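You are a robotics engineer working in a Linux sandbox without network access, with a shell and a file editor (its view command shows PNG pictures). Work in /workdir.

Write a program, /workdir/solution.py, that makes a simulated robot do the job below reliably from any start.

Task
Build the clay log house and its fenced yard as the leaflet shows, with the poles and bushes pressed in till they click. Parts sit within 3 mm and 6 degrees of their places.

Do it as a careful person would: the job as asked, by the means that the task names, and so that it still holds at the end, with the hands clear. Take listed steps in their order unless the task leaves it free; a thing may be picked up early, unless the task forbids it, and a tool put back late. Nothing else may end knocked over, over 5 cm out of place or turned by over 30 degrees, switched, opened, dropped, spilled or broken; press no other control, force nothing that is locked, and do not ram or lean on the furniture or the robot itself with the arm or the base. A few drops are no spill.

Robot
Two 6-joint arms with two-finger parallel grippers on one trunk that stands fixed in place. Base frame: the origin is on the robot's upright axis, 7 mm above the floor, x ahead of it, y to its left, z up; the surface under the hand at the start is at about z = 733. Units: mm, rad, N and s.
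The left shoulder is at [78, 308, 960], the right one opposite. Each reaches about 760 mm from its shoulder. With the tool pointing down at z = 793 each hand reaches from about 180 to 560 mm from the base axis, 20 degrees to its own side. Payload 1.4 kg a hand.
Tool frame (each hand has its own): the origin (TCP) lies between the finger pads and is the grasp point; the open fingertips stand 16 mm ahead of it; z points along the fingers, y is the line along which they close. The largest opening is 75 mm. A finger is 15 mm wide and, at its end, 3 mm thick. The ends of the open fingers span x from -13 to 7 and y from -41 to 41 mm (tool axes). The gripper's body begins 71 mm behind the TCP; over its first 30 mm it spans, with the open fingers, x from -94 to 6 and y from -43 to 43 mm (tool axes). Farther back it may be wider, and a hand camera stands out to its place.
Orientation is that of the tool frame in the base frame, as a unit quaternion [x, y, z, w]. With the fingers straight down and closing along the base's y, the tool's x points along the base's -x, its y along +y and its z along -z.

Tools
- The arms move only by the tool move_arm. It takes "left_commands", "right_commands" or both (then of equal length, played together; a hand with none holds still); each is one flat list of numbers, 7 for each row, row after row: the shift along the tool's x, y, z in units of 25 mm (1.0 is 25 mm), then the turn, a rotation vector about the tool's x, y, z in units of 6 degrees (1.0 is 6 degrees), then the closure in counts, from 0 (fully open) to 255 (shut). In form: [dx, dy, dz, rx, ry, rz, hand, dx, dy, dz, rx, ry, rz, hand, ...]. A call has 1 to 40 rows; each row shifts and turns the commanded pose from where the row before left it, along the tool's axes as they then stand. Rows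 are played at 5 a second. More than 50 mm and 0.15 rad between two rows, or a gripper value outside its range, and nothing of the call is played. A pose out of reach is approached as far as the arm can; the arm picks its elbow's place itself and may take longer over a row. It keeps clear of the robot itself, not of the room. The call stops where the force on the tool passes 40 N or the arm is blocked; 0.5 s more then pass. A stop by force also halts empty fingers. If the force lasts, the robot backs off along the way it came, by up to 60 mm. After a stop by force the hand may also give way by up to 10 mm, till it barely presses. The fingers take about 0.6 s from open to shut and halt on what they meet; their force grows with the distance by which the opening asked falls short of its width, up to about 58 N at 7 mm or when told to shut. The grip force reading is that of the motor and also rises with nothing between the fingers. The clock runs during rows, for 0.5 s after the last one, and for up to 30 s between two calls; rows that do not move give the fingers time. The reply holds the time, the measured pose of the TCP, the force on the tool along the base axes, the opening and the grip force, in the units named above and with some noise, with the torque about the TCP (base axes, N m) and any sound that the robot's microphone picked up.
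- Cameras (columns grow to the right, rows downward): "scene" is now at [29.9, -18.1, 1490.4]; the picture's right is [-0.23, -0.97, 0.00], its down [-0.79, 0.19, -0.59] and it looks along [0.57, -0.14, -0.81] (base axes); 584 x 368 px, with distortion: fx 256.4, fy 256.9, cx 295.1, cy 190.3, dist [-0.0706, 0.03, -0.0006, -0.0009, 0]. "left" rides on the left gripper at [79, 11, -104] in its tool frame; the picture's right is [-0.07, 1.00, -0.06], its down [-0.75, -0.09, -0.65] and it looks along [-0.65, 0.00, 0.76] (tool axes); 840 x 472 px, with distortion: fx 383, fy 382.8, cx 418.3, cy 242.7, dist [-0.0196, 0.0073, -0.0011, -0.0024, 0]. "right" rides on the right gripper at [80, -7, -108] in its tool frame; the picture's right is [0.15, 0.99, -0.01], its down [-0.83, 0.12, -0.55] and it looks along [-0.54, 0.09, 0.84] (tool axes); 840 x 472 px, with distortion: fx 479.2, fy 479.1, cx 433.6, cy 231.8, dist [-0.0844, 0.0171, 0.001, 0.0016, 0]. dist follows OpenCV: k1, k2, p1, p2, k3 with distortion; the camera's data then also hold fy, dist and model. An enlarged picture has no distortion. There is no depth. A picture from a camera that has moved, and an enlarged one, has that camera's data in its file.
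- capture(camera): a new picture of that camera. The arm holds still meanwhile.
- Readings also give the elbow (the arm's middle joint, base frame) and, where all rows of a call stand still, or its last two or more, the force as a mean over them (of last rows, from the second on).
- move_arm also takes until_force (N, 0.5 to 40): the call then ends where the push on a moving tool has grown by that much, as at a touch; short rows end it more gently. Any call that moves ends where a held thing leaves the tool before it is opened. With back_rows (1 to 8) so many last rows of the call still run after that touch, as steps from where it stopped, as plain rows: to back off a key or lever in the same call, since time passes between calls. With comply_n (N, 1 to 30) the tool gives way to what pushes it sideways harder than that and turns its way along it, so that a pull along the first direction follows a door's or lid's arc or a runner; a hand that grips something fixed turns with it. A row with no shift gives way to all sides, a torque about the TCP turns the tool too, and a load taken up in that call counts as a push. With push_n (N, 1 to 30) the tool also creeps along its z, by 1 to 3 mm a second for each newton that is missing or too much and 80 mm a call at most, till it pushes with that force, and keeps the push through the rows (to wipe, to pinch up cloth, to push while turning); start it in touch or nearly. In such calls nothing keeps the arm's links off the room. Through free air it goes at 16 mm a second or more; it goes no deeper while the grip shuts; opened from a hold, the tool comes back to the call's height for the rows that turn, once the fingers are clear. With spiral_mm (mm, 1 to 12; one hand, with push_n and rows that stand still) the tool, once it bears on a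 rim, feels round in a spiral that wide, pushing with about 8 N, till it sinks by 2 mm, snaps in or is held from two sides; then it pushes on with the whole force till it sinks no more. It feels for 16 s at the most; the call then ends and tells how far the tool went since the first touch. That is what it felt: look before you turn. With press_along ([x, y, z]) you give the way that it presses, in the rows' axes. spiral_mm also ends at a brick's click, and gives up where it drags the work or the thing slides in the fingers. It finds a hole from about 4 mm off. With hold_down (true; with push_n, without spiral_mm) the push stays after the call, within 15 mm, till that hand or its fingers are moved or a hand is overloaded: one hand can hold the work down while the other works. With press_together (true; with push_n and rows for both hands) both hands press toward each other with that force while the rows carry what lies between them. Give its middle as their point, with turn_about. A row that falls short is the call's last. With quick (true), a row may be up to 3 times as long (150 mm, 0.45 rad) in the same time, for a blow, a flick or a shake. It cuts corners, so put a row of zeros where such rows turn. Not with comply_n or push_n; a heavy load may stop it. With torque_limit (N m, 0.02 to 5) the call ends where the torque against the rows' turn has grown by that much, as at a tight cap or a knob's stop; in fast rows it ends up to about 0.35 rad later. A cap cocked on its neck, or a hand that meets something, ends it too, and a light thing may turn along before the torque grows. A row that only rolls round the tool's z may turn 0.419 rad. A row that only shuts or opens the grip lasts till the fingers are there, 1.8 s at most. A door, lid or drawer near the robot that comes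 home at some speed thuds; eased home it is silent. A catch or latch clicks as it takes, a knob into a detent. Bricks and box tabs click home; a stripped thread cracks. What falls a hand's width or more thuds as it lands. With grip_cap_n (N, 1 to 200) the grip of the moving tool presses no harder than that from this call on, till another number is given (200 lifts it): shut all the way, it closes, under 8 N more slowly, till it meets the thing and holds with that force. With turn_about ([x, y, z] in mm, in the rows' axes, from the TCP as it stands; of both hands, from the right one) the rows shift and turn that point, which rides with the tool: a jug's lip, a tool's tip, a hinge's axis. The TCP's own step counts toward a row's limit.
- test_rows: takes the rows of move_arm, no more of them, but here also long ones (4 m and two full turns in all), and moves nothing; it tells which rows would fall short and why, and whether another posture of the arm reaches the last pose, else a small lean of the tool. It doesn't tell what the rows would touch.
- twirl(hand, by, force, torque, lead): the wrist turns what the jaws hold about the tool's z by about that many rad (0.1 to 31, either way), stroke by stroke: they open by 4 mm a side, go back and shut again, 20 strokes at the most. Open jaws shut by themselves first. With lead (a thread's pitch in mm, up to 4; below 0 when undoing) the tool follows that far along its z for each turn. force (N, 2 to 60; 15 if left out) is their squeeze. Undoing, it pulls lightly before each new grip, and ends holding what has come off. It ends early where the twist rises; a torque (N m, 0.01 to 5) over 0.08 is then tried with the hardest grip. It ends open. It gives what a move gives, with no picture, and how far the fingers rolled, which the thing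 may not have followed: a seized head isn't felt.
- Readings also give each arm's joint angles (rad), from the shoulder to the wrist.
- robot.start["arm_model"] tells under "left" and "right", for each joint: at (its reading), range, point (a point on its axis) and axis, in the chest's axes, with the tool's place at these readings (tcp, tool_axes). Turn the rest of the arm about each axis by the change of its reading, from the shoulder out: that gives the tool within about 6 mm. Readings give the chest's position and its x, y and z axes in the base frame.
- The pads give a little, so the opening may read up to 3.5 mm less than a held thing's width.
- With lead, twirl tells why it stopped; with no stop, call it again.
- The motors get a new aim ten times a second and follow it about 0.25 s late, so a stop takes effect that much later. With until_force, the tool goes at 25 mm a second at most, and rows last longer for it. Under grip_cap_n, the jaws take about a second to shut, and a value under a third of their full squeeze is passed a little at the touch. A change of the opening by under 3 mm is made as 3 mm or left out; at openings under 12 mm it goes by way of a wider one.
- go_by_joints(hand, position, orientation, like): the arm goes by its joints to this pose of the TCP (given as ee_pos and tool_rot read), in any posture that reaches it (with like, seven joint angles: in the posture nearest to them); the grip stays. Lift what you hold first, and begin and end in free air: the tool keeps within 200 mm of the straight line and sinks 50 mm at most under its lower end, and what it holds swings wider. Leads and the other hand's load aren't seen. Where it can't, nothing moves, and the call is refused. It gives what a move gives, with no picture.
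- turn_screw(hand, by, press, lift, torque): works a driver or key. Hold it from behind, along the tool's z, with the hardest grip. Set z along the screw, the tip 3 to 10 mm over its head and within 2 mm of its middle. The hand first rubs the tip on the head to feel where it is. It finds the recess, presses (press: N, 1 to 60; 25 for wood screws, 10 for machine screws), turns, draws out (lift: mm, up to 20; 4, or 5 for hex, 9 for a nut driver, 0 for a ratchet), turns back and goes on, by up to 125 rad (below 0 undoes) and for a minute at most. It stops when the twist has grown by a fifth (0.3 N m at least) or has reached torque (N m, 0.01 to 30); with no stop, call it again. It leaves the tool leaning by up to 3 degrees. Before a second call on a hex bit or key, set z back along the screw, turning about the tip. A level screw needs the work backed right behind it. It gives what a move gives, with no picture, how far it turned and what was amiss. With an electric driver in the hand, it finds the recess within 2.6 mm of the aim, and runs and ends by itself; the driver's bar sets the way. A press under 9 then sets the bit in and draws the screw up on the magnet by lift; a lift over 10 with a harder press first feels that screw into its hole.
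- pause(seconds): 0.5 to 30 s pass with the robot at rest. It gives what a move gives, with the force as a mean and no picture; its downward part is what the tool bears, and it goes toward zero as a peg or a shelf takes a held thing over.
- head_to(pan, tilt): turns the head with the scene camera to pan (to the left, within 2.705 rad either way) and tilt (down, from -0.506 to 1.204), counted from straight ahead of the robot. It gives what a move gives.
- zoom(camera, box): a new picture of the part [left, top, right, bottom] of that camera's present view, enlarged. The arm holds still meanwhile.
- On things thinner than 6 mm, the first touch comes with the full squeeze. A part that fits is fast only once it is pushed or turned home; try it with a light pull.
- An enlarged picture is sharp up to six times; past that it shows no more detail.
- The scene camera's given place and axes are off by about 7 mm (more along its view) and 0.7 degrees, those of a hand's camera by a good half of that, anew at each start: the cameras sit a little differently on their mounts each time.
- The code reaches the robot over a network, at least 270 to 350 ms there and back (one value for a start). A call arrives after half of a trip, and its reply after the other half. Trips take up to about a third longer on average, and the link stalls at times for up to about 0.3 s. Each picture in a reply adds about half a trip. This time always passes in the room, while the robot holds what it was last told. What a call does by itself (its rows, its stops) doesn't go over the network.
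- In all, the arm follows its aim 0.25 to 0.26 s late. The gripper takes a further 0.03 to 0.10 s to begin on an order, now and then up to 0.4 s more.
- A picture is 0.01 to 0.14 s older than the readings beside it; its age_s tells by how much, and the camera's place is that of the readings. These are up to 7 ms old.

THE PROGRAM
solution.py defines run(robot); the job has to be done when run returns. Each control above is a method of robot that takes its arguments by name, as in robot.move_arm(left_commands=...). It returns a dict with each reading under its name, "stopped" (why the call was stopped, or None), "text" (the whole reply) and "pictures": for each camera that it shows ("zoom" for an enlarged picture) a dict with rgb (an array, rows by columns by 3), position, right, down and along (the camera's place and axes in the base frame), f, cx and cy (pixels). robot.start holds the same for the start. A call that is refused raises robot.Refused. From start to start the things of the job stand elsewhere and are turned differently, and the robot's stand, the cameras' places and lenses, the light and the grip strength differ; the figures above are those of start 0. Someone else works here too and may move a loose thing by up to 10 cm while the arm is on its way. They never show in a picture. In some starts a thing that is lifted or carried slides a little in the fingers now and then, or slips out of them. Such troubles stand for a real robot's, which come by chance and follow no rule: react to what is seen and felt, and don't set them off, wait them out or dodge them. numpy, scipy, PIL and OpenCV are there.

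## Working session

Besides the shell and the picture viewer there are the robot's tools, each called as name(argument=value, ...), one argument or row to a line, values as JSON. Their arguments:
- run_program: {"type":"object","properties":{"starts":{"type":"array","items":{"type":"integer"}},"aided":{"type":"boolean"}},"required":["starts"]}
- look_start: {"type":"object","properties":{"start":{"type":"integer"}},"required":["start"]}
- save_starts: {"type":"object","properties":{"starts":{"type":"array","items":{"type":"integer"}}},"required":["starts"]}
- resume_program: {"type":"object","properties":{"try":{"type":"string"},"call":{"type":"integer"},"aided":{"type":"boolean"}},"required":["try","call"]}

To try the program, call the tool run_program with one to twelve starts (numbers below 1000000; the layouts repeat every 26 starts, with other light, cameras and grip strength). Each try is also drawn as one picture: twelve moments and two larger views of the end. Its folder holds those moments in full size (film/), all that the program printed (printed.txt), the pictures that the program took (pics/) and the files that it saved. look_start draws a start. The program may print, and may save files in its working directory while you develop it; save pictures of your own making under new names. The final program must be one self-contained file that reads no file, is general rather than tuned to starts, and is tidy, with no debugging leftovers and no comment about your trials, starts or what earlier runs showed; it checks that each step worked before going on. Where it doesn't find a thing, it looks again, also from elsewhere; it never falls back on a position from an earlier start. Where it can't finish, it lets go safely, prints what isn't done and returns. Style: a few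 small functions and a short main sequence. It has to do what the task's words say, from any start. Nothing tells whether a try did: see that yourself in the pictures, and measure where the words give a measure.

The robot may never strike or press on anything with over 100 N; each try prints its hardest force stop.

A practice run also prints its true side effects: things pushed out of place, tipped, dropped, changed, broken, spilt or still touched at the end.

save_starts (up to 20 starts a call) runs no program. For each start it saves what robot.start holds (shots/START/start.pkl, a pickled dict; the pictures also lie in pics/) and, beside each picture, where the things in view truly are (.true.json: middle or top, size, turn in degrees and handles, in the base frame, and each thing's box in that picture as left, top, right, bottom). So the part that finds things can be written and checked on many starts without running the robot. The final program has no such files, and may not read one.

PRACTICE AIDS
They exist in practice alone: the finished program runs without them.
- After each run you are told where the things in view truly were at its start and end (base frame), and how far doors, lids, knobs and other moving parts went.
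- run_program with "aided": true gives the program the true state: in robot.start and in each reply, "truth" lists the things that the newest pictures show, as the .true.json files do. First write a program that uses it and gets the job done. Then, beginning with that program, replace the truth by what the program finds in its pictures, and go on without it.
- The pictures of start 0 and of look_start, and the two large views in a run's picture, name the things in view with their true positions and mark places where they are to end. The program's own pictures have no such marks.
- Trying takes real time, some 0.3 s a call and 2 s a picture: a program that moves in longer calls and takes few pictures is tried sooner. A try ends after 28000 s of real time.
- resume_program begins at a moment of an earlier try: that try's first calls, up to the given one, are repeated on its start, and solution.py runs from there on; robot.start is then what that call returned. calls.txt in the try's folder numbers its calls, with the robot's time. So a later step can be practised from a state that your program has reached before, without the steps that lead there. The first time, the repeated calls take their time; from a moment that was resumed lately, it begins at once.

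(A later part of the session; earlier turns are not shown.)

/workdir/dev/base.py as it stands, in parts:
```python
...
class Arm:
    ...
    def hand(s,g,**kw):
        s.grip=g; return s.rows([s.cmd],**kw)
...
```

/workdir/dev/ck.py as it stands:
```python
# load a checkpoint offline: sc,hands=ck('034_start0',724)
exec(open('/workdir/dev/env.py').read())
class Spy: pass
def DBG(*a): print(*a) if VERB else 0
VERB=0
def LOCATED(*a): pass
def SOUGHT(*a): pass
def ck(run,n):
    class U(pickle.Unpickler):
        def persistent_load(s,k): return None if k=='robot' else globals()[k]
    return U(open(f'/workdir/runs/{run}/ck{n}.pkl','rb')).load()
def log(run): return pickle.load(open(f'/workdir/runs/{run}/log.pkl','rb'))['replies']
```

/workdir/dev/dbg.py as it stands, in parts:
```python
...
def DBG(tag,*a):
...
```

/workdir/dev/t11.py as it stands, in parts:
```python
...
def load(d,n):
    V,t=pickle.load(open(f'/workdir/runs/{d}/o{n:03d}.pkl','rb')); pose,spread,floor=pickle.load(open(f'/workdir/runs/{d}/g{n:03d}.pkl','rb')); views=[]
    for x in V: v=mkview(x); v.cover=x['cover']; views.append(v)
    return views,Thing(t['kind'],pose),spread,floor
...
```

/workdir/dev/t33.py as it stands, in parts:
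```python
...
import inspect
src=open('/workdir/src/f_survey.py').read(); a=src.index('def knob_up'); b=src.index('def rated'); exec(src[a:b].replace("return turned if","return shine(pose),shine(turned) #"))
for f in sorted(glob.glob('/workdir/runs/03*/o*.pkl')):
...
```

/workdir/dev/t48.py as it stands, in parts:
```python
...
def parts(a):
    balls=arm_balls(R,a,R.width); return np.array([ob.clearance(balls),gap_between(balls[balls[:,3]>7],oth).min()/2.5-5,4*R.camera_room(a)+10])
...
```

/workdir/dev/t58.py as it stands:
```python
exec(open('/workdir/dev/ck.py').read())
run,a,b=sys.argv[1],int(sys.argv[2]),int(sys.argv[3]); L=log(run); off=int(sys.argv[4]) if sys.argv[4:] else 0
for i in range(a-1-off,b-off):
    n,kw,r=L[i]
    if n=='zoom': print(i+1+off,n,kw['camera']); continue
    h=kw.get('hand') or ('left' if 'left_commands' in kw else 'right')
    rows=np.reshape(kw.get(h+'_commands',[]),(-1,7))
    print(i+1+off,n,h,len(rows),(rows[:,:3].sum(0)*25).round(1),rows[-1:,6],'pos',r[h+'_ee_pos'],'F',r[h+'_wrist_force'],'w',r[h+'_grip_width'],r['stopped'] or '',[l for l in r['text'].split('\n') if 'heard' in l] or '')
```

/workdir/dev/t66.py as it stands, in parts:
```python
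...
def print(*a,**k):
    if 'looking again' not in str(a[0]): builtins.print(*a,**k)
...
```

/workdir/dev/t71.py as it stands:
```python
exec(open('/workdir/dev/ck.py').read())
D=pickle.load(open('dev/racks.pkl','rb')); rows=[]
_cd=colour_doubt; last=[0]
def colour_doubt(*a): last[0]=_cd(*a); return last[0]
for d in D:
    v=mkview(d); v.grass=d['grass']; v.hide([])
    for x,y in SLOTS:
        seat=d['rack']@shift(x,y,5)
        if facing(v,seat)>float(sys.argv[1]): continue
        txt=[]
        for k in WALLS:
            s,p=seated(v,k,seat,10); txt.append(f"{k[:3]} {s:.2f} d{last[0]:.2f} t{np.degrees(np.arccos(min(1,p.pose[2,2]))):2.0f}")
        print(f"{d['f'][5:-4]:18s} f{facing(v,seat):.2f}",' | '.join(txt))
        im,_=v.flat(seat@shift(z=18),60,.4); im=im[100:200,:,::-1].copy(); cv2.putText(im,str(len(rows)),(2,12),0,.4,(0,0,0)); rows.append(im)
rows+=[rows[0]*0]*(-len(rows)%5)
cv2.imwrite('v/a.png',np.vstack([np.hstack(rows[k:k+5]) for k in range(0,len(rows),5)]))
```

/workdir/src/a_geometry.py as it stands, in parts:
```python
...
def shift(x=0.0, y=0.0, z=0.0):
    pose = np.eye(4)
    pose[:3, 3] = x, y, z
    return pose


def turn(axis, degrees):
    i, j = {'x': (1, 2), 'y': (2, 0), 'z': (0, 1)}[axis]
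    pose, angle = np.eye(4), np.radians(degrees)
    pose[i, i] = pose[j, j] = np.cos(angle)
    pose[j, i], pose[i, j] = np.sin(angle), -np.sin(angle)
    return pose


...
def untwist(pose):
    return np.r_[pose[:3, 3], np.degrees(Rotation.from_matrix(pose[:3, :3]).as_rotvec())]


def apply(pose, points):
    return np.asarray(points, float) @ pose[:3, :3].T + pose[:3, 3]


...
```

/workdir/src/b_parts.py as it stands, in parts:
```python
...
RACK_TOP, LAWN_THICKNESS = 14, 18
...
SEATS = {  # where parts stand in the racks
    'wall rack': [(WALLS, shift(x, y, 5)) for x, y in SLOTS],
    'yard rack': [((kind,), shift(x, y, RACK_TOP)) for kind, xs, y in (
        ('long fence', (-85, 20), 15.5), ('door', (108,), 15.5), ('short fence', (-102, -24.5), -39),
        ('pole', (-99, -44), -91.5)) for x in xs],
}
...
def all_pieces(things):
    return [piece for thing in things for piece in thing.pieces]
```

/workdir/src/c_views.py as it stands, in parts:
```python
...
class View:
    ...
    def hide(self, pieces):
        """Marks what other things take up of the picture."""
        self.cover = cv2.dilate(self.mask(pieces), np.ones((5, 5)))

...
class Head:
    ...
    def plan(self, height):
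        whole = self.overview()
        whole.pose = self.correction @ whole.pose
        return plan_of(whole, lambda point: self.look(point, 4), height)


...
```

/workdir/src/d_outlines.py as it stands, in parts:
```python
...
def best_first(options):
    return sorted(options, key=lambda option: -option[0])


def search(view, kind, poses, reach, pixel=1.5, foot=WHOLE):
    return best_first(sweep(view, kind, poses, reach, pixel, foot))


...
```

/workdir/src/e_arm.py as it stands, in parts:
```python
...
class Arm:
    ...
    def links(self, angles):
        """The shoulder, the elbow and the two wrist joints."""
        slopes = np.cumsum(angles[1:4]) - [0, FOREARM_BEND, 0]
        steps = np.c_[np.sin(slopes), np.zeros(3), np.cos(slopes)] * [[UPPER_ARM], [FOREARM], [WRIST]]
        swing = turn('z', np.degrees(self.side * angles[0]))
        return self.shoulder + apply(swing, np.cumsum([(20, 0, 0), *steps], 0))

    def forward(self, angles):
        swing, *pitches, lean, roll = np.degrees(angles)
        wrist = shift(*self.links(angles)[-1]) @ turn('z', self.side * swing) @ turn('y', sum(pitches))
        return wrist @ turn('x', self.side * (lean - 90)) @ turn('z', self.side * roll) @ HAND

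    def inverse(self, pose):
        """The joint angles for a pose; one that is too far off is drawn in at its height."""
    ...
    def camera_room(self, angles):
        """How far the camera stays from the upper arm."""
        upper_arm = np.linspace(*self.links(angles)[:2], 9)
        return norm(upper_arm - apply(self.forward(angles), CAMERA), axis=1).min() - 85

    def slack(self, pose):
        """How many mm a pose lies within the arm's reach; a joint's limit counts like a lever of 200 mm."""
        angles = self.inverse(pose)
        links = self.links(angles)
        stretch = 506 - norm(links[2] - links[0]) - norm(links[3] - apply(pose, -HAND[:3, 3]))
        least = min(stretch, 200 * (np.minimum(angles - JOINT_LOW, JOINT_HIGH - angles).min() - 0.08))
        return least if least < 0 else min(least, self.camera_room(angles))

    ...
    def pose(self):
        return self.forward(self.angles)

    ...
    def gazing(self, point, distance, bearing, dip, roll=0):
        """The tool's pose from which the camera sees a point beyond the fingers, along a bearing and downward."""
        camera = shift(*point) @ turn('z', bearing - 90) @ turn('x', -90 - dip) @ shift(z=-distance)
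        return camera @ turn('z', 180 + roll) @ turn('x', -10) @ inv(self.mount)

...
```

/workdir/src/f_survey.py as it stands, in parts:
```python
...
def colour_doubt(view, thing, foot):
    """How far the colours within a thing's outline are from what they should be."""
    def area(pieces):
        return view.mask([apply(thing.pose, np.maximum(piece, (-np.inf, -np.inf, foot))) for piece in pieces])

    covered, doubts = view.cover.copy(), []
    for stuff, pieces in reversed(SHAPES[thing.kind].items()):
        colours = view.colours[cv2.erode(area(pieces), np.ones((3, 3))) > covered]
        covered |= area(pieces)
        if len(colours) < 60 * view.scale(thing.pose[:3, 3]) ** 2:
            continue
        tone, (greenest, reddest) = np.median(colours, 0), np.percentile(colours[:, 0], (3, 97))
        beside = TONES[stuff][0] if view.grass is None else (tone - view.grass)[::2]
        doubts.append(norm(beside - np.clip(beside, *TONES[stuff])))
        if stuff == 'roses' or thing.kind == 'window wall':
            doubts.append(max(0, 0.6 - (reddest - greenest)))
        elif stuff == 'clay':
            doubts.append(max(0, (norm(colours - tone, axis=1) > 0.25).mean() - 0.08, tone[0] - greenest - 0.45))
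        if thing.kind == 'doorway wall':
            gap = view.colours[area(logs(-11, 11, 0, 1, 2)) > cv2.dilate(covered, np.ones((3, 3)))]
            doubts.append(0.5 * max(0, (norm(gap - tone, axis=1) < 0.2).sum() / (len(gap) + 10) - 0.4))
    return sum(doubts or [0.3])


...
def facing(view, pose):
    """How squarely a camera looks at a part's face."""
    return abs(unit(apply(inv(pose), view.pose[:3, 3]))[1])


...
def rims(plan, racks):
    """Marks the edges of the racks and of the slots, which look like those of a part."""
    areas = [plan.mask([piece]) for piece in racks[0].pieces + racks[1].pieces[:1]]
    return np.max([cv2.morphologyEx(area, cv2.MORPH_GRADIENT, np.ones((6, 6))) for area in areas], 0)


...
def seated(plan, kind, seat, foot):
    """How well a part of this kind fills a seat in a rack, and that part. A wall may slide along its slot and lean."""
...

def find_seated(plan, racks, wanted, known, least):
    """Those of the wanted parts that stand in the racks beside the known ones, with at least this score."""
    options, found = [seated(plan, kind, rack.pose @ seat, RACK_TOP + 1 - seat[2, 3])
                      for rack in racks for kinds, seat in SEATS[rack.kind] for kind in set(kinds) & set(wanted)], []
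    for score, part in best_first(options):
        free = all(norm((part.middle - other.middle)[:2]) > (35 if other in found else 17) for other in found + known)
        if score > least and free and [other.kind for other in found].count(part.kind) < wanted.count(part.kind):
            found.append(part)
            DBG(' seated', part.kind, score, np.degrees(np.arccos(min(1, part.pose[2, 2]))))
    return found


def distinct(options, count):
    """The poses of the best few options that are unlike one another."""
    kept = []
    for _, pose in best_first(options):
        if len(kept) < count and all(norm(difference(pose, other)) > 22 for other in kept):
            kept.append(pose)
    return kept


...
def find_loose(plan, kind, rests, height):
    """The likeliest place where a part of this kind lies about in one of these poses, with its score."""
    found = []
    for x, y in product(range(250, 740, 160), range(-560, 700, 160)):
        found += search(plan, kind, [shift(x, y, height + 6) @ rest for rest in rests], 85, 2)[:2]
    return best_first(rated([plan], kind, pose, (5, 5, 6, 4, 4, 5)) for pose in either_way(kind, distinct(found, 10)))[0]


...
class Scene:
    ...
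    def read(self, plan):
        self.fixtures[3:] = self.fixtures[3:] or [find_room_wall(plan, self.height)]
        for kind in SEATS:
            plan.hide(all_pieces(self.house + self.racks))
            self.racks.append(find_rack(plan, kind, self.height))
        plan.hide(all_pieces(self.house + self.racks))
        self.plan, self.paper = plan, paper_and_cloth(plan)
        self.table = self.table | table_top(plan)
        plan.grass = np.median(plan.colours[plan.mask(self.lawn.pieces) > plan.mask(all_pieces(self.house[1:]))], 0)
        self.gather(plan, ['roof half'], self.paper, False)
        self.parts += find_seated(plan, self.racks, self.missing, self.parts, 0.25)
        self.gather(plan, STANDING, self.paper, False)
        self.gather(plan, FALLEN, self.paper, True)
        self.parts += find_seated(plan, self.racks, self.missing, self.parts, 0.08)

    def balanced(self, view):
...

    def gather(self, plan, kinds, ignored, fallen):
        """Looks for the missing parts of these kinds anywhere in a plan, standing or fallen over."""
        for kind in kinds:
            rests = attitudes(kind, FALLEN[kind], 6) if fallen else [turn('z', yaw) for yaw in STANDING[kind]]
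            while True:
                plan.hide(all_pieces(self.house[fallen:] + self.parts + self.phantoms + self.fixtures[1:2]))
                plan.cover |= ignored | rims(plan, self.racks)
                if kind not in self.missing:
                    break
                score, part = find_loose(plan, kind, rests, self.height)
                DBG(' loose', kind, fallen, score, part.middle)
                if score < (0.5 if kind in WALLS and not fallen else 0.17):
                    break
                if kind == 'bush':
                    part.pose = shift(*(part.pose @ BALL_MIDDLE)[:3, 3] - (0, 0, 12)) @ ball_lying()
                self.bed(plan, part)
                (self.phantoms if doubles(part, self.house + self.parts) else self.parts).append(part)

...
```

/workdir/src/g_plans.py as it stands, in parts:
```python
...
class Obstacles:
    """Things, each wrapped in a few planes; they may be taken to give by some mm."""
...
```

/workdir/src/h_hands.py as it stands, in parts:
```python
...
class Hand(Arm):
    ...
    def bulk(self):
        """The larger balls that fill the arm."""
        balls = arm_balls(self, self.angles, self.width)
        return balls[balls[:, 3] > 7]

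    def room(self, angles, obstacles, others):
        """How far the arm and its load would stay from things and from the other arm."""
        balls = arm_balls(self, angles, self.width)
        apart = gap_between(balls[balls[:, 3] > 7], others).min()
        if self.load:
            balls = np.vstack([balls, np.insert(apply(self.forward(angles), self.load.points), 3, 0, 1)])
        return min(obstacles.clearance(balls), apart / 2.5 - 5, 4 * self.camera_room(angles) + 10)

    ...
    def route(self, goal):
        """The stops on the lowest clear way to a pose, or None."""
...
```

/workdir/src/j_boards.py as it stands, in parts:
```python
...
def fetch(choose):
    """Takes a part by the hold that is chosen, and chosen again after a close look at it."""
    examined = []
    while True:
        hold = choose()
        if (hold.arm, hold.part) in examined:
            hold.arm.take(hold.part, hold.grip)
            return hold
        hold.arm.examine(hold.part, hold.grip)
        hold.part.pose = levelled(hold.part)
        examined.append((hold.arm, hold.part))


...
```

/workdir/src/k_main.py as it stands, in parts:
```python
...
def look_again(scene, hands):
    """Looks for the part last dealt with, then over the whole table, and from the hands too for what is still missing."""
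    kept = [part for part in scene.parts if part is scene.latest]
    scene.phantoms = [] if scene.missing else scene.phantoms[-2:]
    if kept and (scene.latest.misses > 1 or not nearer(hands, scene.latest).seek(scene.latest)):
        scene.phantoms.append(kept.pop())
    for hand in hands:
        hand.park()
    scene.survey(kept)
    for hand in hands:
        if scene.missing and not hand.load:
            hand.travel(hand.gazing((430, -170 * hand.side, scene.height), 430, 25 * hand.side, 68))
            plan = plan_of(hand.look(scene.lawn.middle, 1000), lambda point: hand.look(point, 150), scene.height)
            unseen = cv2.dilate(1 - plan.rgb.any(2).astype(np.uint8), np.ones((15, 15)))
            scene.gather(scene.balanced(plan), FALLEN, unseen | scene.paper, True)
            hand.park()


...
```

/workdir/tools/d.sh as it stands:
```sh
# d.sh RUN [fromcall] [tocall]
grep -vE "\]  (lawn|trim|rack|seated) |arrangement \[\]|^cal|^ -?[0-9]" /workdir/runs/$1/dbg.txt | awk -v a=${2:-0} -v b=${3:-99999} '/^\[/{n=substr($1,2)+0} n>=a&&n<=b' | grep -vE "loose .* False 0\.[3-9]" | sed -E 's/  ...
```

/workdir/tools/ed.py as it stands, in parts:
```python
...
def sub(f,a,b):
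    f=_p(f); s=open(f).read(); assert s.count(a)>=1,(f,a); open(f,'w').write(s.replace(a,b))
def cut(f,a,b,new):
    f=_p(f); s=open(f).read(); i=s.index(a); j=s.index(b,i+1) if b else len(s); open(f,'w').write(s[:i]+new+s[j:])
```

```bash
cd /workdir && cat tools/ed.py; cat > dev/t72.py <<'EOF'
exec(open('/workdir/dev/ck.py').read())
for run,n in (('050_start91',302),('050_start85',None),('050_start79',None),('050_start92',None)):
    n=n or sorted(int(f.split('ck')[-1][:-4]) for f in glob.glob(f'runs/{run}/ck*.pkl'))[0]
    sc,hands=ck(run,n)
    for h in hands:
        print(run,h.name,[(d,b,dip,round(h.slack(h.gazing((430,-170*h.side,sc.height),d,b*h.side,dip)))) for d,b,dip in ((430,25,68),(430,25,60),(430,25,52),(400,25,60),(380,25,60),(380,25,68),(400,25,55),(400,25,75))])
        p=h.gazing((430,-170*h.side,sc.height),430,25*h.side,68); print(h.inverse(p),p[:3,3],h.camera_room(h.inverse(p)))
EOF
python3 dev/t72.py; for s in 79 81 82 85 89 92 97; do echo == $s; grep -h "REFUSED\|TROUBLE\|DROPPED\|missing \['" runs/050_start$s/dbg.txt | cut -c1-200; done
```

```text
def _p(f): return '/workdir/'+f if '/' in f else f'/workdir/src/{f}.py'
def sub(f,a,b):
    f=_p(f); s=open(f).read(); assert s.count(a)>=1,(f,a); open(f,'w').write(s.replace(a,b))
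def cut(f,a,b,new):
    f=_p(f); s=open(f).read(); i=s.index(a); j=s.index(b,i+1) if b else len(s); open(f,'w').write(s[:i]+new+s[j:])
050_start91 left [(430, 25, 68, -42), (430, 25, 60, 10), (430, 25, 52, 46), (400, 25, 60, 29), (380, 25, 60, 41), (380, 25, 68, -10), (400, 25, 55, 56), (400, 25, 75, -88)]
[0.28 0.45 1.12 1.66 1.53 0.01] [ 357.57  207.81 1022.28] 32.781656876890665
050_start91 right [(430, 25, 68, -41), (430, 25, 60, 9), (430, 25, 52, 40), (400, 25, 60, 28), (380, 25, 60, 41), (380, 25, 68, -8), (400, 25, 55, 54), (400, 25, 75, -82)]
[ 0.33  0.38  1.17  1.66  1.57 -0.07] [ 348.57 -204.75 1034.62] 34.24690503825154
050_start85 left [(430, 25, 68, -36), (430, 25, 60, 15), (430, 25, 52, 41), (400, 25, 60, 34), (380, 25, 60, 46), (380, 25, 68, -4), (400, 25, 55, 58), (400, 25, 75, -76)]
[0.27 0.43 1.2  1.63 1.56 0.01] [ 352.94  215.28 1012.49] 38.39769029278919
050_start85 right [(430, 25, 68, -43), (430, 25, 60, 8), (430, 25, 52, 41), (400, 25, 60, 27), (380, 25, 60, 39), (380, 25, 68, -12), (400, 25, 55, 55), (400, 25, 75, -87)]
[ 0.27  0.45  1.17  1.67  1.58 -0.01] [ 350.18 -220.01 1015.46] 32.10046182139004
050_start79 left [(430, 25, 68, -51), (430, 25, 60, 2), (430, 25, 52, 42), (400, 25, 60, 20), (380, 25, 60, 31), (380, 25, 68, -20), (400, 25, 55, 48), (400, 25, 75, -99)]
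[0.31 0.49 1.13 1.71 1.56 0.02] [ 347.06  204.92 1013.79] 25.76359300965281
050_start79 right [(430, 25, 68, -46), (430, 25, 60, 2), (430, 25, 52, 33), (400, 25, 60, 21), (380, 25, 60, 34), (380, 25, 68, -14), (400, 25, 55, 47), (400, 25, 75, -83)]
[0.26 0.39 1.21 1.68 1.58 0.04] [ 349.82 -221.05 1024.4 ] 29.72994722809142
050_start92 left [(430, 25, 68, -50), (430, 25, 60, 2), (430, 25, 52, 41), (400, 25, 60, 22), (380, 25, 60, 35), (380, 25, 68, -15), (400, 25, 55, 48), (400, 25, 75, -97)]
[ 0.31  0.4   1.09  1.7   1.55 -0.05] [ 351.43  206.63 1043.92] 26.95348446860524
050_start92 right [(430, 25, 68, -41), (430, 25, 60, 9), (430, 25, 52, 43), (400, 25, 60, 29), (380, 25, 60, 41), (380, 25, 68, -8), (400, 25, 55, 56), (400, 25, 75, -83)]
[ 0.33  0.4   1.15  1.66  1.6  -0.02] [ 350.69 -205.71 1030.21] 33.63240013573379
== 79
[195 310s] DROPPED lower side wall 0.45 [445.3 152.6 854.6]
[195 310s] TROUBLE Trouble('the held thing left the tool') _dropping < place_part | 
[307 502s] REFUSED -193.32 28.75
[307 502s] TROUBLE Stuck('the right arm finds no clear way') travel < _dropping < place_part | 
[354 582s] DROPPED doorway wall 0.01 [412.1 396.2 846.9]
[354 582s] TROUBLE Trouble('the held thing left the tool') _dropping < place_part | 
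[436 733s] DROPPED plain end wall 0.19 [431.1 204.5 846.9]
[436 733s] TROUBLE Trouble('the held thing left the tool') _dropping < place_part | 
[520 886s] DROPPED short fence 0.0 [ 401.6 -198.   846.9]
[520 886s] TROUBLE Trouble('the held thing left the tool') _dropping < place_part | 
[627 1077s] DROPPED long fence 0.0 [ 466.1 -331.7  846.9]
[627 1077s] TROUBLE Trouble('the held thing left the tool') _dropping < place_part | 
[787 1350s] DROPPED bush 0.0 [ 254.  -203.1  876.9]
[787 1350s] TROUBLE Trouble('the held thing left the tool') _dropping < place_part | 
[987 1657s] DROPPED window wall 0.0 [371.7 239.1 846.9]
[987 1657s] TROUBLE Trouble('the held thing left the tool') _dropping < place_part | 
== 81
[240 382s] TROUBLE Trouble('stopped in row 8 (left hand): the held thing left the tool; the commanded pose is now the measured one') heed < play < stroke < insert < _dropping < place_part | time_s: 38
[304 507s] DROPPED door 0.0 [ 423.8 -355.6  861.9]
[304 507s] TROUBLE Trouble('the held thing left the tool') _dropping < place_part | 
[391 658s] DROPPED doorway wall 0.0 [453.5 366.4 861.9]
[391 658s] TROUBLE Trouble('the held thing left the tool') _dropping < place_part | 
[452 831s] TROUBLE Lost('the doorway wall is not where it was') examine < fetch < place_part | 
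[547 1032s] DROPPED plain end wall 0.0 [361.  470.9 861.9]
[547 1032s] TROUBLE Trouble('the held thing left the tool') _dropping < place_part | 
[709 1308s] DROPPED long fence 0.0 [ 420.4 -256.4  861.9]
[709 1308s] TROUBLE Trouble('the held thing left the tool') _dropping < place_part | 
[773 1438s] TROUBLE Trouble('stopped in row 7 (right hand): the held thing left the tool; the commanded pose is now the measured one') heed < play < slide < lift < take < fetch < place_part | time_s: 
[882 1640s] DROPPED bush 0.0 [299.3 213.6 861.9]
[882 1640s] TROUBLE Trouble('the held thing left the tool') _dropping < place_part | 
[990 1813s] DROPPED pole 0.0 [ 305.2 -205.8  873.7]
[990 1813s] TROUBLE Trouble('the held thing left the tool') _dropping < place_part | 
[1097 1991s] DROPPED window wall 0.17 [466.7 322.2 861.9]
[1097 1991s] TROUBLE Trouble('the held thing left the tool') _dropping < place_part | 
[1205 2178s] TROUBLE Trouble('stopped (left hand): the held thing left the tool; the commanded pose is now the measured one') heed < jump < travel < insert < _dropping < place_part | time_s: 2178.3 / 
[1341 2420s] DROPPED beam 0.0 [ 344.9 -337.5  861.9]
[1341 2420s] TROUBLE Trouble('the held thing left the tool') _dropping < place_part | 
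== 82
[331 525s] DROPPED doorway wall 0.53 [350.6 209.9 857.1]
[331 525s] TROUBLE Trouble('the held thing left the tool') _dropping < place_part | 
[414 680s] DROPPED plain end wall 0.0 [ 446.2 -141.7  857.1]
[414 680s] TROUBLE Trouble('the held thing left the tool') _dropping < place_part | 
[452 796s] TROUBLE Lost('the fingers miss the plain end wall') grasp < take < fetch < place_part | 
[633 1108s] TROUBLE Trouble('stopped (left hand): the held thing left the tool; the commanded pose is now the measured one') heed < jump < travel < insert < _dropping < place_part | time_s: 1108.4 / l
[667 1202s] TROUBLE Trouble('stopped in row 6 (left hand): the held thing left the tool; the commanded pose is now the measured one') heed < play < slide < lift < take < fetch < place_part | time_s: 1
[824 1468s] DROPPED pole 0.53 [502.8 166.8 857.1]
[824 1468s] TROUBLE Trouble('the held thing left the tool') _dropping < place_part | 
[938 1659s] DROPPED window wall 0.53 [ 390.4 -127.7  858. ]
[938 1659s] TROUBLE Trouble('the held thing left the tool') _dropping < place_part | 
[1034 1835s] DROPPED gable 0.31 [336.  -86.4 874.9]
[1034 1835s] TROUBLE Trouble('the held thing left the tool') _dropping < place_part | 
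[1178 2076s] DROPPED roof half 0.0 [418.8 525.6 880.1]
[1178 2076s] TROUBLE Trouble('the held thing left the tool') _dropping < place_part | 
== 85
[368 549s] REFUSED -105.78 55.61
[368 549s] TROUBLE Stuck('the right arm finds no clear way') travel < _dropping < place_part | 
[462 691s] DROPPED long fence 0.38 [ 385.  -224.3  843.4]
[462 691s] TROUBLE Trouble('the held thing left the tool') _dropping < place_part | 
[834 1264s] DROPPED gable 0.0 [523.1 314.7 973.4]
[834 1264s] TROUBLE Trouble('the held thing left the tool') _dropping < place_part | 
[974 1507s] TROUBLE Lost('the lawn has moved') lawn_view < views < sight < measure < insert < _dropping < place_part | 
== 89
[290 459s] DROPPED door 0.0 [ 455.2 -364.6  847. ]
[290 459s] TROUBLE Trouble('the held thing left the tool') _dropping < place_part | 
[514 806s] DROPPED long fence 0.0 [ 434.3 -260.9  847. ]
[514 806s] TROUBLE Trouble('the held thing left the tool') _dropping < place_part | 
[697 1105s] DROPPED pole 0.0 [ 305.2 -174.2  854.9]
[697 1105s] TROUBLE Trouble('the held thing left the tool') _dropping < place_part | 
[1014 1613s] DROPPED roof half 0.22 [ 452.3 -325.2  870.2]
[1014 1613s] TROUBLE Trouble('the held thing left the tool') _dropping < place_part | 
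== 92
[194 309s] DROPPED lower side wall 0.12 [ 370.7 -336.1  856.9]
[194 309s] TROUBLE Trouble('the held thing left the tool') _dropping < place_part | 
[287 471s] DROPPED door 0.18 [490.2 152.2 856.9]
[287 471s] TROUBLE Trouble('the held thing left the tool') _dropping < place_part | 
[344 609s] TROUBLE Trouble('stopped (left hand): the held thing left the tool; the commanded pose is now the measured one') heed < jump < travel < hand_over < onward_hold < place_part | time_s: 608.8 
[433 788s] TROUBLE Trouble('stopped (left hand): the arm was blocked (forearm on something outside); the commanded pose is now the measured one') heed < jump < travel < park < give_way < examine < fet
[465 863s] DROPPED doorway wall 0.0 [ 436.6 -283.2  856.9]
[465 863s] TROUBLE Trouble('the held thing left the tool') _dropping < place_part | 
[546 1014s] DROPPED plain end wall 0.28 [ 424.9 -293.9  856.9]
[546 1014s] TROUBLE Trouble('the held thing left the tool') _dropping < place_part | 
[760 1357s] DROPPED bush 0.0 [ 312.9 -226.8  856.9]
[760 1357s] TROUBLE Trouble('the held thing left the tool') _dropping < place_part | 
[865 1542s] DROPPED pole 0.0 [392.  386.1 871.5]
[865 1542s] TROUBLE Trouble('the held thing left the tool') _dropping < place_part | 
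[970 1706s] DROPPED window wall 0.0 [ 475.3 -409.5  856.9]
[970 1706s] TROUBLE Trouble('the held thing left the tool') _dropping < place_part | 
[1089 1897s] DROPPED gable 0.46 [ 460.6 -212.5  877.9]
[1089 1897s] TROUBLE Trouble('the held thing left the tool') _dropping < place_part | 
[1190 2083s] TROUBLE Stuck('the left arm finds no clear way') travel < examine < hand_over < onward_hold < place_part | 
[1211 2116s] TROUBLE Stuck('the left arm finds no clear way') travel < examine < hand_over < onward_hold < place_part | 
[1253 2183s] DROPPED beam 0.0 [518.  -96.3 856.9]
[1253 2183s] TROUBLE Trouble('the held thing left the tool') _dropping < place_part | 
[1324 2295s] DROPPED roof half 0.0 [572.5 365.5 876.1]
[1324 2295s] TROUBLE Trouble('the held thing left the tool') _dropping < place_part | 
== 97
[174 270s] TROUBLE Lost('the lawn has moved') lawn_view < drag < bring_near | 
[353 558s] DROPPED plain end wall 0.0 [ 399.9  423.1 1001. ]
[353 558s] TROUBLE Trouble('the held thing left the tool') _dropping < place_part | 
[450 727s] DROPPED short fence 0.59 [344.2 -68.7 841. ]
[450 727s] TROUBLE Trouble('the held thing left the tool') _dropping < place_part | 
[553 911s] DROPPED long fence 0.0 [ 539.7 -262.2  841. ]
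[553 911s] TROUBLE Trouble('the held thing left the tool') _dropping < place_part | 
[728 1223s] DROPPED pole 0.0 [ 410.5 -220.6  852.3]
[728 1223s] TROUBLE Trouble('the held thing left the tool') _dropping < place_part | 
[874 1473s] DROPPED window wall 0.0 [492. 306. 841.]
[874 1473s] TROUBLE Trouble('the held thing left the tool') _dropping < place_part | 
[940 1616s] TROUBLE Lost('the fingers miss the window wall') grasp < take < fetch < place_part | 
[981 1741s] TROUBLE Lost('the fingers miss the window wall') grasp < take < fetch < place_part | 
[1100 1964s] DROPPED gable 0.33 [477.9 298.1 859.5]
[1100 1964s] TROUBLE Trouble('the held thing left the tool') _dropping < place_part | 
```

```bash
cd /workdir && cp -r src /tmp/src_bak11 && python3 - <<'EOF'
exec(open('tools/ed.py').read())
sub('f_survey',"""                plan.cover |= ignored | rims(plan, self.racks)
                if kind not in self.missing:
                    break
                score, part = find_loose(plan, kind, rests, self.height)
""","""                plan.cover |= ignored | rims(plan, self.racks)
                score, part = find_loose(plan, kind, rests, self.height)
""")
sub('f_survey',"            while True:\n","            while kind in self.missing:\n")
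sub('f_survey',"        self.parts += find_seated(plan, self.racks, self.missing, self.parts, 0.25)\n","        self.gather_seated(plan, 0.25)\n")
sub('f_survey',"        self.parts += find_seated(plan, self.racks, self.missing, self.parts, 0.08)\n","        self.gather_seated(plan, 0.08)\n")
cut('f_survey',"def find_seated","def distinct","")
sub('f_survey',"    def gather(self, plan, kinds",'''    def gather_seated(self, plan, least):
        """Looks for the missing parts in the racks' seats; they need at least this score."""
        plan.hide(all_pieces(self.house + self.parts + self.fixtures[1:2]))
        known, options = list(self.parts), [seated(plan, kind, rack.pose @ seat, RACK_TOP + 1 - seat[2, 3])
                                            for rack in self.racks for kinds, seat in SEATS[rack.kind]
                                            for kind in kinds if kind in self.missing]
        for score, part in best_first(options):
            free = all(norm((part.middle - other.middle)[:2]) > (17 if other in known else 35) for other in self.parts)
            if score > least and free and part.kind in self.missing:
                self.parts.append(part)
                DBG(' seated', part.kind, score, np.degrees(np.arccos(min(1, part.pose[2, 2]))))

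    def gather(self, plan, kinds''')
sub('f_survey',"""        if stuff == 'roses' or thing.kind == 'window wall':
            doubts.append(max(0, 0.6 - (reddest - greenest)))
""","""        if stuff == 'roses' or thing.kind == 'window wall':
            motley = 0.6 if stuff == 'roses' else np.clip(4 * facing(view, thing.pose), 0.2, 0.6)
            doubts.append(max(0, motley - (reddest - greenest)))
""")
sub('k_main',"430, 25 * hand.side, 68))","410, 25 * hand.side, 57))")
EOF
python3 dev/t71.py .14 | cat -n; W=170 bash tools/d.sh 050_start92 287 440 | grep -v ckpt; python3 dev/t58.py 050_start92 424 434 | cut -c1-250
```

```text
     1	034_start13/s137   f0.13 low 0.05 d0.54 t 1 | win 0.72 d0.00 t 0 | pla 0.19 d0.17 t 5 | doo 0.22 d0.15 t 4 | gab 0.19 d0.17 t 7
     2	034_start13/s137   f0.12 low 0.09 d0.38 t 1 | win 0.71 d0.00 t 0 | pla 0.26 d0.14 t 8 | doo 0.25 d0.14 t 6 | gab 0.04 d0.41 t 3
     3	034_start13/s188   f0.13 low 0.06 d0.49 t 1 | win 0.72 d0.00 t 0 | pla 0.20 d0.17 t 5 | doo 0.23 d0.15 t 4 | gab 0.18 d0.18 t 7
     4	034_start13/s188   f0.12 low 0.53 d0.05 t 4 | win 0.71 d0.00 t 0 | pla 0.24 d0.14 t 8 | doo 0.24 d0.15 t 4 | gab 0.04 d0.41 t 4
     5	050_start91/s593   f0.11 low 0.50 d0.02 t 5 | win 0.55 d0.00 t 2 | pla 0.32 d0.12 t 7 | doo 0.25 d0.15 t 3 | gab 0.12 d0.27 t 4
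     6	050_start91/s593   f0.10 low 0.54 d0.03 t 4 | win 0.71 d0.00 t 1 | pla 0.34 d0.11 t 7 | doo 0.33 d0.12 t 6 | gab 0.06 d0.38 t 3
     7	050_start91/s576   f0.11 low 0.51 d0.02 t 5 | win 0.55 d0.00 t 2 | pla 0.30 d0.13 t 7 | doo 0.25 d0.15 t 3 | gab 0.11 d0.28 t 4
     8	050_start91/s576   f0.10 low 0.24 d0.21 t 1 | win 0.71 d0.00 t 1 | pla 0.34 d0.11 t 7 | doo 0.32 d0.12 t 6 | gab 0.06 d0.38 t 3
[287] DROPPED door 0.18 [490.2 152.2 856.9]
[287] TROUBLE Trouble('the held thing left the tool') _dropping < place_part | 
[297] sought #14 door 0.56 [508.2 132.7 749.4 70.6 69.5 63.2] true[0.6 0.9 1.3] yaw 2 tilt 90/92
[312] surveyed; missing [] wall [532 4.6]
[318] located #15 door 0.49 [0.2 0.8 0 0.4 0 -0.1] 0.47 0.49 0.47 0.48 true[0.4 0.1 1.2] yaw 2 tilt 90/93
[325] gripped [-1.5 0.7 3.8 0.5 0.4 0.2] 32.8
[326] fetched door left 7.34
[339] located #16 door 0.63 [1.4 -0.2 0.2 0.1 0.4 -3.2] 0.64 0.63 0.64 0.63 true[-1.2 0.7 1.7] yaw 0 tilt 90/91
[342] gripped [-0.8 2.6 0.6 0.9 0.3 0.2] 18.6
[343] ===== pass left [430 0 970 35 0 0.]
[344] TROUBLE Trouble('stopped (left hand): the held thing left the tool; the commanded pose is now the measured one') heed < jump < travel < hand_over < onward_hold < pl
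[354] sought #17 door 0.59 [507.7 80 749.9 66.3 82.6 83.1] true[1.4 0.5 2 ] yaw 1 tilt 90/93
[369] surveyed; missing [] wall [532 4.6]
[373] located #18 door 0.58 [0.9 -0.3 -0.8 -1.2 -1.1 -1 ] 0.58 0.59 0.57 0.58 true[0.7 0.5 2.8] yaw 2 tilt 90/92
[381] gripped [1.1 -2 1.8 -0.5 -0.4 -0.1] 18.7
[382] fetched door left 7.91
[393] located #19 door 0.51 [0.8 0 1.7 0.4 -0.4 -2 ] 0.51 0.51 0.50 0.51 true[1 1.3 -0.3] yaw -0 tilt 90/90
[399] gripped [0.2 -0 0.6 0.2 0.1 0.3] 18.6
[400] ===== pass left [430 0 970 35 0 0.]
[406] located #20 door 0.66 [-0.5 -0.3 -2.1 1.1 0.9 3 ] 0.66 0.66 0.67 0.66 true[1.1 0.3 0.2] yaw -1 tilt 35/36
[409] gripped [-1.2 0.3 -0 0.1 0.8 -0.7] 5.1
[414] fetched door right 0.04
[420] located #21 door 0.55 [-0 -0.2 -0 -0 -0.3 0.1] 0.55 0.47 0.54 0.44 true[0.8 0.1 -0.2] yaw 0 tilt 15/15
[424] landed [0.3 0.6 -3.3 0 0.2 0.2] [-1.1, -1.1, 5.9]
[426] pushed 5 [-0.5 1 0.8 0.2 -0.1 0 ] [-0.2, -0.8, 6.7] []
[432] located #22 door 0.64 [-0.2 -0.2 -0.4 0.1 0.2 0.2] 0.64 0.51 0.62 0.58 true[0 -0.2 0.4] yaw -0 tilt 0/0
[432] SEAT door true[-0.2 -0.4 0 ] yaw 0 tilt 0/0
[432] ===== doorway wall
[433] TROUBLE Trouble('stopped (left hand): the arm was blocked (forearm on something outside); the commanded pose is now the measured one') heed < jump < travel < park <
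[439] sought #23 doorway wall 0.83 [440.6 -260.7 749.7 -0.7 0.6 -95.3] true[-2 4.1 2.3] yaw -0 tilt 0/1
424 move_arm right 8 [14.6 -3.  34.8] [255.] pos [365.2, 1.7, 797.9] F [-1.1, -1.1, 5.9] w 4.9  
425 move_arm right 4 [25.3  8.5 -1.9] [255.] pos [364.6, 3.1, 795.9] F [-1.6, 0.0, 2.3] w 4.9  
426 move_arm right 2 [-22.7  -3.1   4. ] [255.] pos [365.3, 6.3, 795.7] F [-0.2, -0.8, 6.7] w 4.9  
427 move_arm right 1 [-10.9  -4.3 -16. ] [255.] pos [365.5, 6.8, 796.8] F [1.1, 1.8, 1.6] w 4.9  
428 move_arm right 1 [-0. -0.  0.] [191.] pos [366.1, 6.0, 796.4] F [1.2, 1.7, 0.2] w 19.0  
429 move_arm right 6 [-13.1  -1.6 -56.2] [191.] pos [363.9, 3.2, 842.9] F [1.3, 1.1, -1.8] w 19.0  
430 move_arm right 1 [-0.  0.  0.] [0.] pos [364.2, 3.6, 844.0] F [0.7, 1.1, -1.3] w 75.0  
431 zoom right
432 zoom left
433 go_by_joints left 0 [0. 0. 0.] [] pos [229.8, 142.1, 1001.7] F [1.2, -1.4, 0.7] w 74.6 stopped (left hand): the arm was blocked (forearm on something outside); the commanded pose is now the measured one 
434 go_by_joints left 0 [0. 0. 0.] [] pos [325.4, 297.6, 1188.9] F [-0.1, -1.8, -2.5] w 74.6  
```

```bash
cd /workdir && cat > dev/t73.py <<'EOF'
exec(open('/workdir/dev/ck.py').read())
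R=log('050_start92')
for n in (430,432,433):
    name,kw,r=R[n]; print(n+1,name,{k:np.round(v,2) if isinstance(v,list) else v for k,v in kw.items()}); print(r['text'][:900].replace('\n',' | '))
sc,hands=ck('050_start92',432); h=hands[0]; a,b=h.angles,h.inverse(h.parked); print(a,b,sc.height,untwist(sc.fixtures[-1].pose))
for f in np.linspace(0,1,8): q=a+f*(b-a); print(h.links(q).round().tolist(),h.forward(q)[:3,3],round(h.room(q,Obstacles(sc.things),h.other.bulk())))
print(h.route(h.parked))
EOF
python3 dev/t73.py; grep -il "blocked" runs/*/dbg.txt | tr '\n' ' '
```

```text
431 zoom {'camera': 'right', 'box': array([ 50.81,   0.  , 840.  , 443.45])}
1.03 times; it has an f, cx and cy of its own
433 go_by_joints {'hand': 'left', 'position': array([ 224.75,  150.77, 1009.09]), 'orientation': array([ 0.23,  0.92, -0.12,  0.31]), 'like': array([ 0.77, -0.65,  0.  ,  2.25,  0.88,  1.68,  0.24])}
time_s: 787.7 | left_ee_pos: [229.8, 142.1, 1001.7] | left_tool_rot: [0.222, 0.916, -0.112, 0.316] | left_wrist_force: [1.2, -1.4, 0.7] | left_torque: [-0.01, -0.03, 0.03] | left_grip_width: 74.6 | left_gripper_force: 0.1 | left_joint angles: [0.796, -0.62, 0.0, 2.267, 0.824, 1.705, 0.272] | left_elbow: [-32.9, 395.1, 1175.2] | right_ee_pos: [364.6, 3.1, 843.7] | right_tool_rot: [-0.582, 0.808, 0.059, 0.077] | right_wrist_force: [1.1, 0.9, 0.6] | right_torque: [0.0, 0.01, -0.02] | right_grip_width: 75.0 | right_gripper_force: 0.1 | right_joint angles: [0.792, 0.684, 0.0, 1.433, 0.852, 1.48, -0.449] | right_elbow: [191.1, -167.0, 1163.9] | the left forearm leant on something, up to 15 N | chest position: [0.0, -0.1, 959.9] | chest axes: [[1.0, 0.0, 0.0], [0.0, 1.0, 0.0], [0.0, 0.0, 1.0]] | head pan, tilt: [0.0, 1.051] | stops so far: 1 | stopped (left hand): the arm was blocked (forearm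 on something outside); the commanded pose is 
434 go_by_joints {'hand': 'left', 'position': array([ 324.49,  297.29, 1189.11]), 'orientation': array([ 0.01,  0.92, -0.01,  0.4 ]), 'like': array([ 0.  , -0.32,  0.  ,  1.37,  1.27,  1.55, -0.02])}
time_s: 789.3 | left_ee_pos: [325.4, 297.6, 1188.9] | left_tool_rot: [0.007, 0.916, -0.002, 0.401] | left_wrist_force: [-0.1, -1.8, -2.5] | left_torque: [-0.01, -0.09, 0.09] | left_grip_width: 74.6 | left_gripper_force: 0.0 | left_joint angles: [0.005, -0.325, 0.0, 1.375, 1.265, 1.564, -0.007] | left_elbow: [-3.9, 300.1, 1210.0] | right_ee_pos: [364.3, 3.4, 843.7] | right_tool_rot: [-0.582, 0.807, 0.059, 0.077] | right_wrist_force: [0.8, 0.2, 0.7] | right_torque: [0.01, 0.02, -0.03] | right_grip_width: 75.0 | right_gripper_force: 0.0 | right_joint angles: [0.794, 0.684, 0.0, 1.433, 0.852, 1.482, -0.449] | right_elbow: [191.1, -167.0, 1163.9] | chest position: [0.0, -0.1, 959.9] | chest axes: [[1.0, 0.0, 0.0], [0.0, 1.0, 0.0], [0.0, 0.0, 1.0]] | head pan, tilt: [0.0, 1.051] | stops so far: 1
[ 0.97 -0.46  2.45  0.49  1.82  0.42] [-0.   -0.32  1.37  1.25  1.57 -0.  ] 746.8976466177635 [500.   532.   746.9    0.     0.     4.57]
[[71.0, 284.0, 960.0], [4.0, 381.0, 1196.0], [145.0, 176.0, 1151.0], [171.0, 139.0, 1093.0]] [229.87  95.42 937.41] 26
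[[73.0, 285.0, 960.0], [-3.0, 369.0, 1198.0], [167.0, 183.0, 1187.0], [199.0, 148.0, 1130.0]] [262.92 108.49 975.39] 19
[[75.0, 287.0, 960.0], [-8.0, 356.0, 1201.0], [185.0, 196.0, 1223.0], [223.0, 165.0, 1167.0]] [ 292.15  129.84 1013.71] 15
[[77.0, 290.0, 960.0], [-11.0, 344.0, 1203.0], [198.0, 215.0, 1258.0], [241.0, 188.0, 1204.0]] [ 315.6   158.09 1051.77] 23
[[78.0, 292.0, 960.0], [-12.0, 332.0, 1205.0], [205.0, 236.0, 1293.0], [251.0, 216.0, 1239.0]] [ 331.76  191.43 1088.98] 37
[[79.0, 295.0, 960.0], [-10.0, 320.0, 1207.0], [204.0, 259.0, 1325.0], [254.0, 245.0, 1273.0]] [ 339.66  227.73 1124.78] 54
[[79.0, 297.0, 960.0], [-7.0, 310.0, 1209.0], [196.0, 281.0, 1356.0], [249.0, 274.0, 1305.0]] [ 338.98  264.74 1158.62] 69
[[80.0, 300.0, 960.0], [-3.0, 300.0, 1211.0], [181.0, 300.0, 1383.0], [236.0, 300.0, 1334.0]] [ 330.    300.23 1190.  ] 69
[[ 0.77 -0.65  2.25  0.85  1.7   0.26]
 [-0.   -0.32  1.37  1.25  1.57 -0.  ]]
runs/050_start92/dbg.txt 
```

```bash
cd /workdir && ls runs/050_start92/film runs/050_start92/pics | head -30; python3 -c "
import cv2,glob,numpy as np
f=sorted(glob.glob('runs/050_start92/film/*'))
a=[cv2.imread(x) for x in (f[0],f[2])]
cv2.imwrite('v/a.png',np.hstack([cv2.resize(x,(876,552)) for x in a]))"; grep -h "surveyed" runs/04[4-9]*/dbg.txt runs/050*/dbg.txt | sed 's/.*wall \[/[/' | sort | uniq -c; grep -l "leant" runs/*/calls.txt | head; python3 - <<'EOF'
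import pickle,glob
for f in sorted(glob.glob('/workdir/runs/0[3-5]*/log.pkl')):
    try: R=pickle.load(open(f,'rb'))['replies']
    except Exception as e: continue
    for n,(a,k,r) in enumerate(R):
        for l in r['text'].split('\n'):
            if 'leant' in l or 'rubb' in l or 'struck' in l: print(f[14:-8],n+1,l,r.get('left_elbow'),r.get('right_elbow'))
EOF
```

```text
runs/050_start92/film:
00_0s.png
01_54s.png
02_126s.png
03_199s.png
04_348s.png
05_585s.png
06_865s.png
07_1120s.png
08_1377s.png
09_1692s.png
10_2083s.png
11_2540s.png

runs/050_start92/pics:
000_left.json
000_left.png
000_right.json
000_right.png
000_scene.json
000_scene.png
004_zoom.json
004_zoom.png
005_zoom.json
005_zoom.png
008_zoom.json
008_zoom.png
010_zoom.json
010_zoom.png
013_zoom.json
      7 [458.  -13.5]
     18 [466.  -13.5]
      3 [472.   -9.5]
      6 [472.  -13.5]
      5 [474.   -9.1]
     10 [510.   0.]
      2 [512.   0.]
     16 [532.    4.6]
      2 [534.    4.6]
      2 [554.   -1.4]
      2 [558.  -13.5]
     11 [566.   -7.3]
     10 [570.    1.8]
      3 [586.   -2.7]
      2 [592.    3.2]
      2 [592.   0.]
     11 [596.   11.3]
      2 [598.   11.3]
     14 [606.   5.]
      2 [622.    8.6]
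     15 [680.    6.4]
     11 [702.    3.2]
     22 [704.    3.2]
     10 [800.   0.]
050_start92 433 the left forearm leant on something, up to 15 N [-32.9, 395.1, 1175.2] [191.1, -167.0, 1163.9]
```

View /workdir/v/a.png

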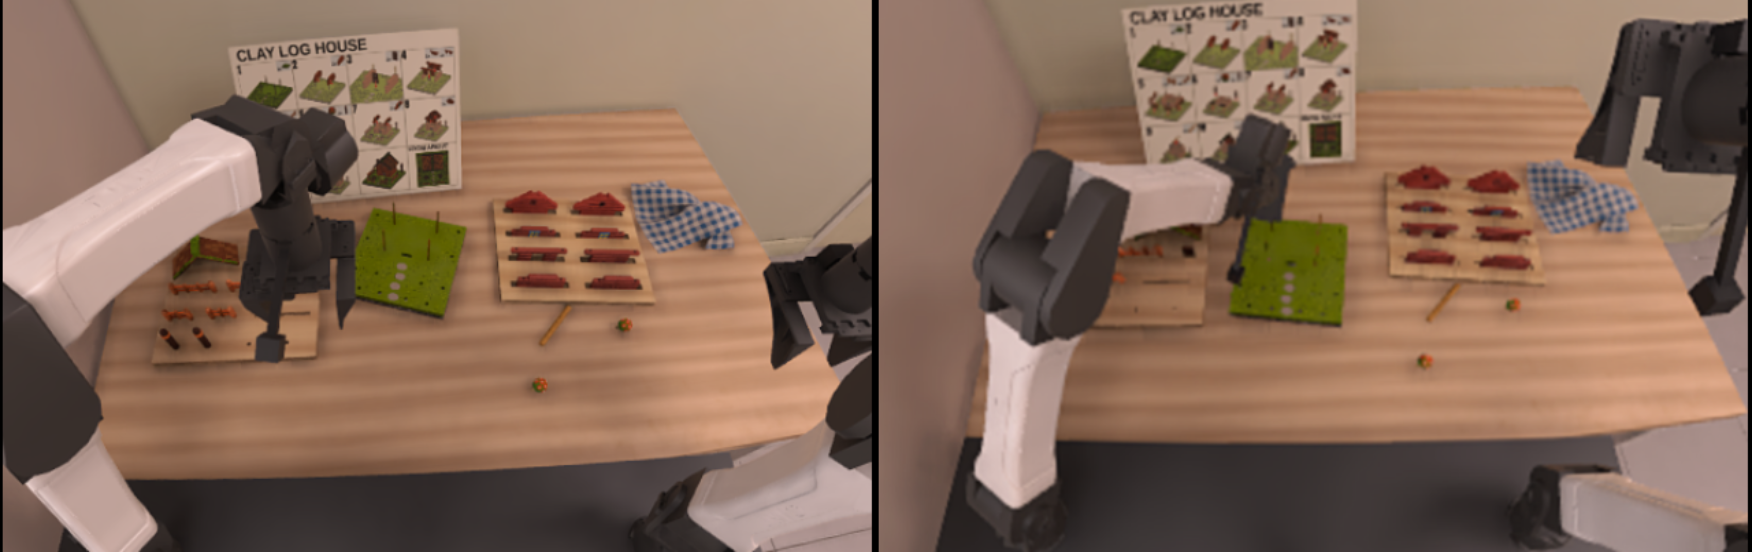

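```bash
cd /workdir && cat > dev/t73.py <<'EOF'
exec(open('/workdir/dev/ck.py').read())
import re
for f in sorted(glob.glob('/workdir/runs/0[3-5]*/log.pkl')):
    try: R=pickle.load(open(f,'rb'))['replies']; y,a=map(float,re.search(r'surveyed.*wall \[(.*)\]',open(f[:-7]+'dbg.txt').read())[1].split())
    except Exception as e: continue
    W=inv(shift(500,y,0)@turn('z',a))
    o=sorted((round(-apply(W,r['left_elbow'])[1]),n+1,np.round(r['left_joint angles'],1)[[0,1,3]].tolist()) for n,(_,_,r) in enumerate(R) if 'left_elbow' in r)
    u={d:(n,q) for d,n,q in o}
    print(f[14:-8],y,a,list(u.items())[:3])
EOF
python3 dev/t73.py
```

```text
030_start1 570.0 1.8 [(113, (509, [1.3, -0.7, 2.5])), (115, (506, [1.3, -0.7, 2.3])), (129, (510, [1.3, -0.6, 2.1]))]
030_start3 676.0 5.9 [(300, (13, [0.7, -0.2, 1.9])), (319, (6, [0.5, -0.1, 2.4])), (322, (64, [0.0, -0.3, 1.4]))]
030_start5 516.0 0.5 [(138, (393, [0.9, -0.4, 2.4])), (139, (400, [0.9, -0.4, 2.4])), (177, (88, [-0.2, 0.5, 2.0]))]
031_start1 570.0 1.8 [(177, (91, [0.9, -0.5, 2.4])), (178, (101, [0.9, -0.5, 2.4])), (181, (102, [0.9, -0.4, 2.0]))]
033_start2 568.0 -6.8 [(175, (821, [1.3, -0.7, 2.2])), (223, (942, [0.8, -0.7, 2.2])), (230, (724, [-0.2, 1.1, 0.4]))]
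033_start3 676.0 5.9 [(160, (408, [1.4, -0.8, 2.2])), (161, (418, [1.4, -0.8, 2.2])), (176, (421, [1.4, -0.7, 2.0]))]
033_start5 516.0 0.5 [(137, (377, [0.8, -0.5, 2.4])), (175, (168, [-0.5, 0.2, 2.5])), (176, (15, [1.2, -0.2, 1.9]))]
034_start0 476.0 -9.1 [(164, (254, [-0.2, 0.8, 1.4])), (173, (281, [-0.2, 0.8, 1.5])), (174, (283, [-0.2, 0.8, 1.5]))]
034_start13 460.0 -14.4 [(212, (156, [0.0, 0.9, 1.3])), (213, (154, [0.0, 0.9, 1.3])), (214, (151, [0.0, 0.9, 1.2]))]
034_start4 700.0 2.7 [(257, (317, [-0.6, 1.1, 1.0])), (259, (312, [-0.6, 1.0, 0.9])), (261, (318, [-0.5, 1.0, 0.8]))]
035_start10 524.0 1.4 [(181, (24, [0.9, -0.2, 2.3])), (183, (267, [-0.2, 0.9, 1.3])), (185, (266, [-0.2, 0.9, 1.3]))]
035_start7 470.0 -13.5 [(180, (941, [0.8, -0.7, 2.3])), (188, (1005, [-0.1, 1.0, 1.1])), (189, (1006, [-0.1, 1.0, 1.1]))]
035_start9 554.0 -13.9 [(269, (226, [1.1, -0.5, 2.4])), (275, (211, [1.1, -0.5, 2.0])), (284, (137, [-0.3, 0.4, 1.9]))]
050_start79 570.0 1.8 [(131, (1062, [0.9, -0.7, 2.5])), (159, (421, [1.1, -0.5, 2.3])), (160, (403, [1.1, -0.5, 2.3]))]
050_start81 680.0 6.4 [(214, (514, [0.9, -0.6, 2.3])), (236, (1468, [1.0, -0.5, 2.2])), (237, (611, [1.0, -0.5, 2.2]))]
050_start82 702.0 3.2 [(228, (731, [1.7, -0.7, 2.2])), (229, (1132, [1.1, -0.8, 2.2])), (237, (1121, [1.1, -0.7, 2.1]))]
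050_start85 472.0 -13.5 [(183, (278, [1.2, -0.5, 2.4])), (184, (1047, [1.2, -0.5, 2.1])), (187, (1036, [1.2, -0.5, 2.0]))]
050_start89 800.0 0.0 [(346, (890, [-0.7, 0.9, 1.0])), (353, (896, [-0.7, 0.9, 1.2])), (356, (893, [-0.7, 0.9, 1.2]))]
050_start91 466.0 -13.5 [(201, (206, [-0.1, 0.6, 1.9])), (204, (209, [-0.1, 0.6, 2.0])), (205, (210, [-0.1, 0.6, 2.0]))]
050_start92 532.0 4.6 [(94, (433, [0.8, -0.6, 2.3])), (99, (1427, [1.0, -0.5, 2.1])), (109, (418, [1.0, -0.5, 2.3]))]
050_start97 596.0 11.3 [(104, (1269, [1.0, -0.5, 2.2])), (106, (414, [0.9, -0.5, 2.3])), (112, (416, [0.9, -0.5, 2.0]))]
```

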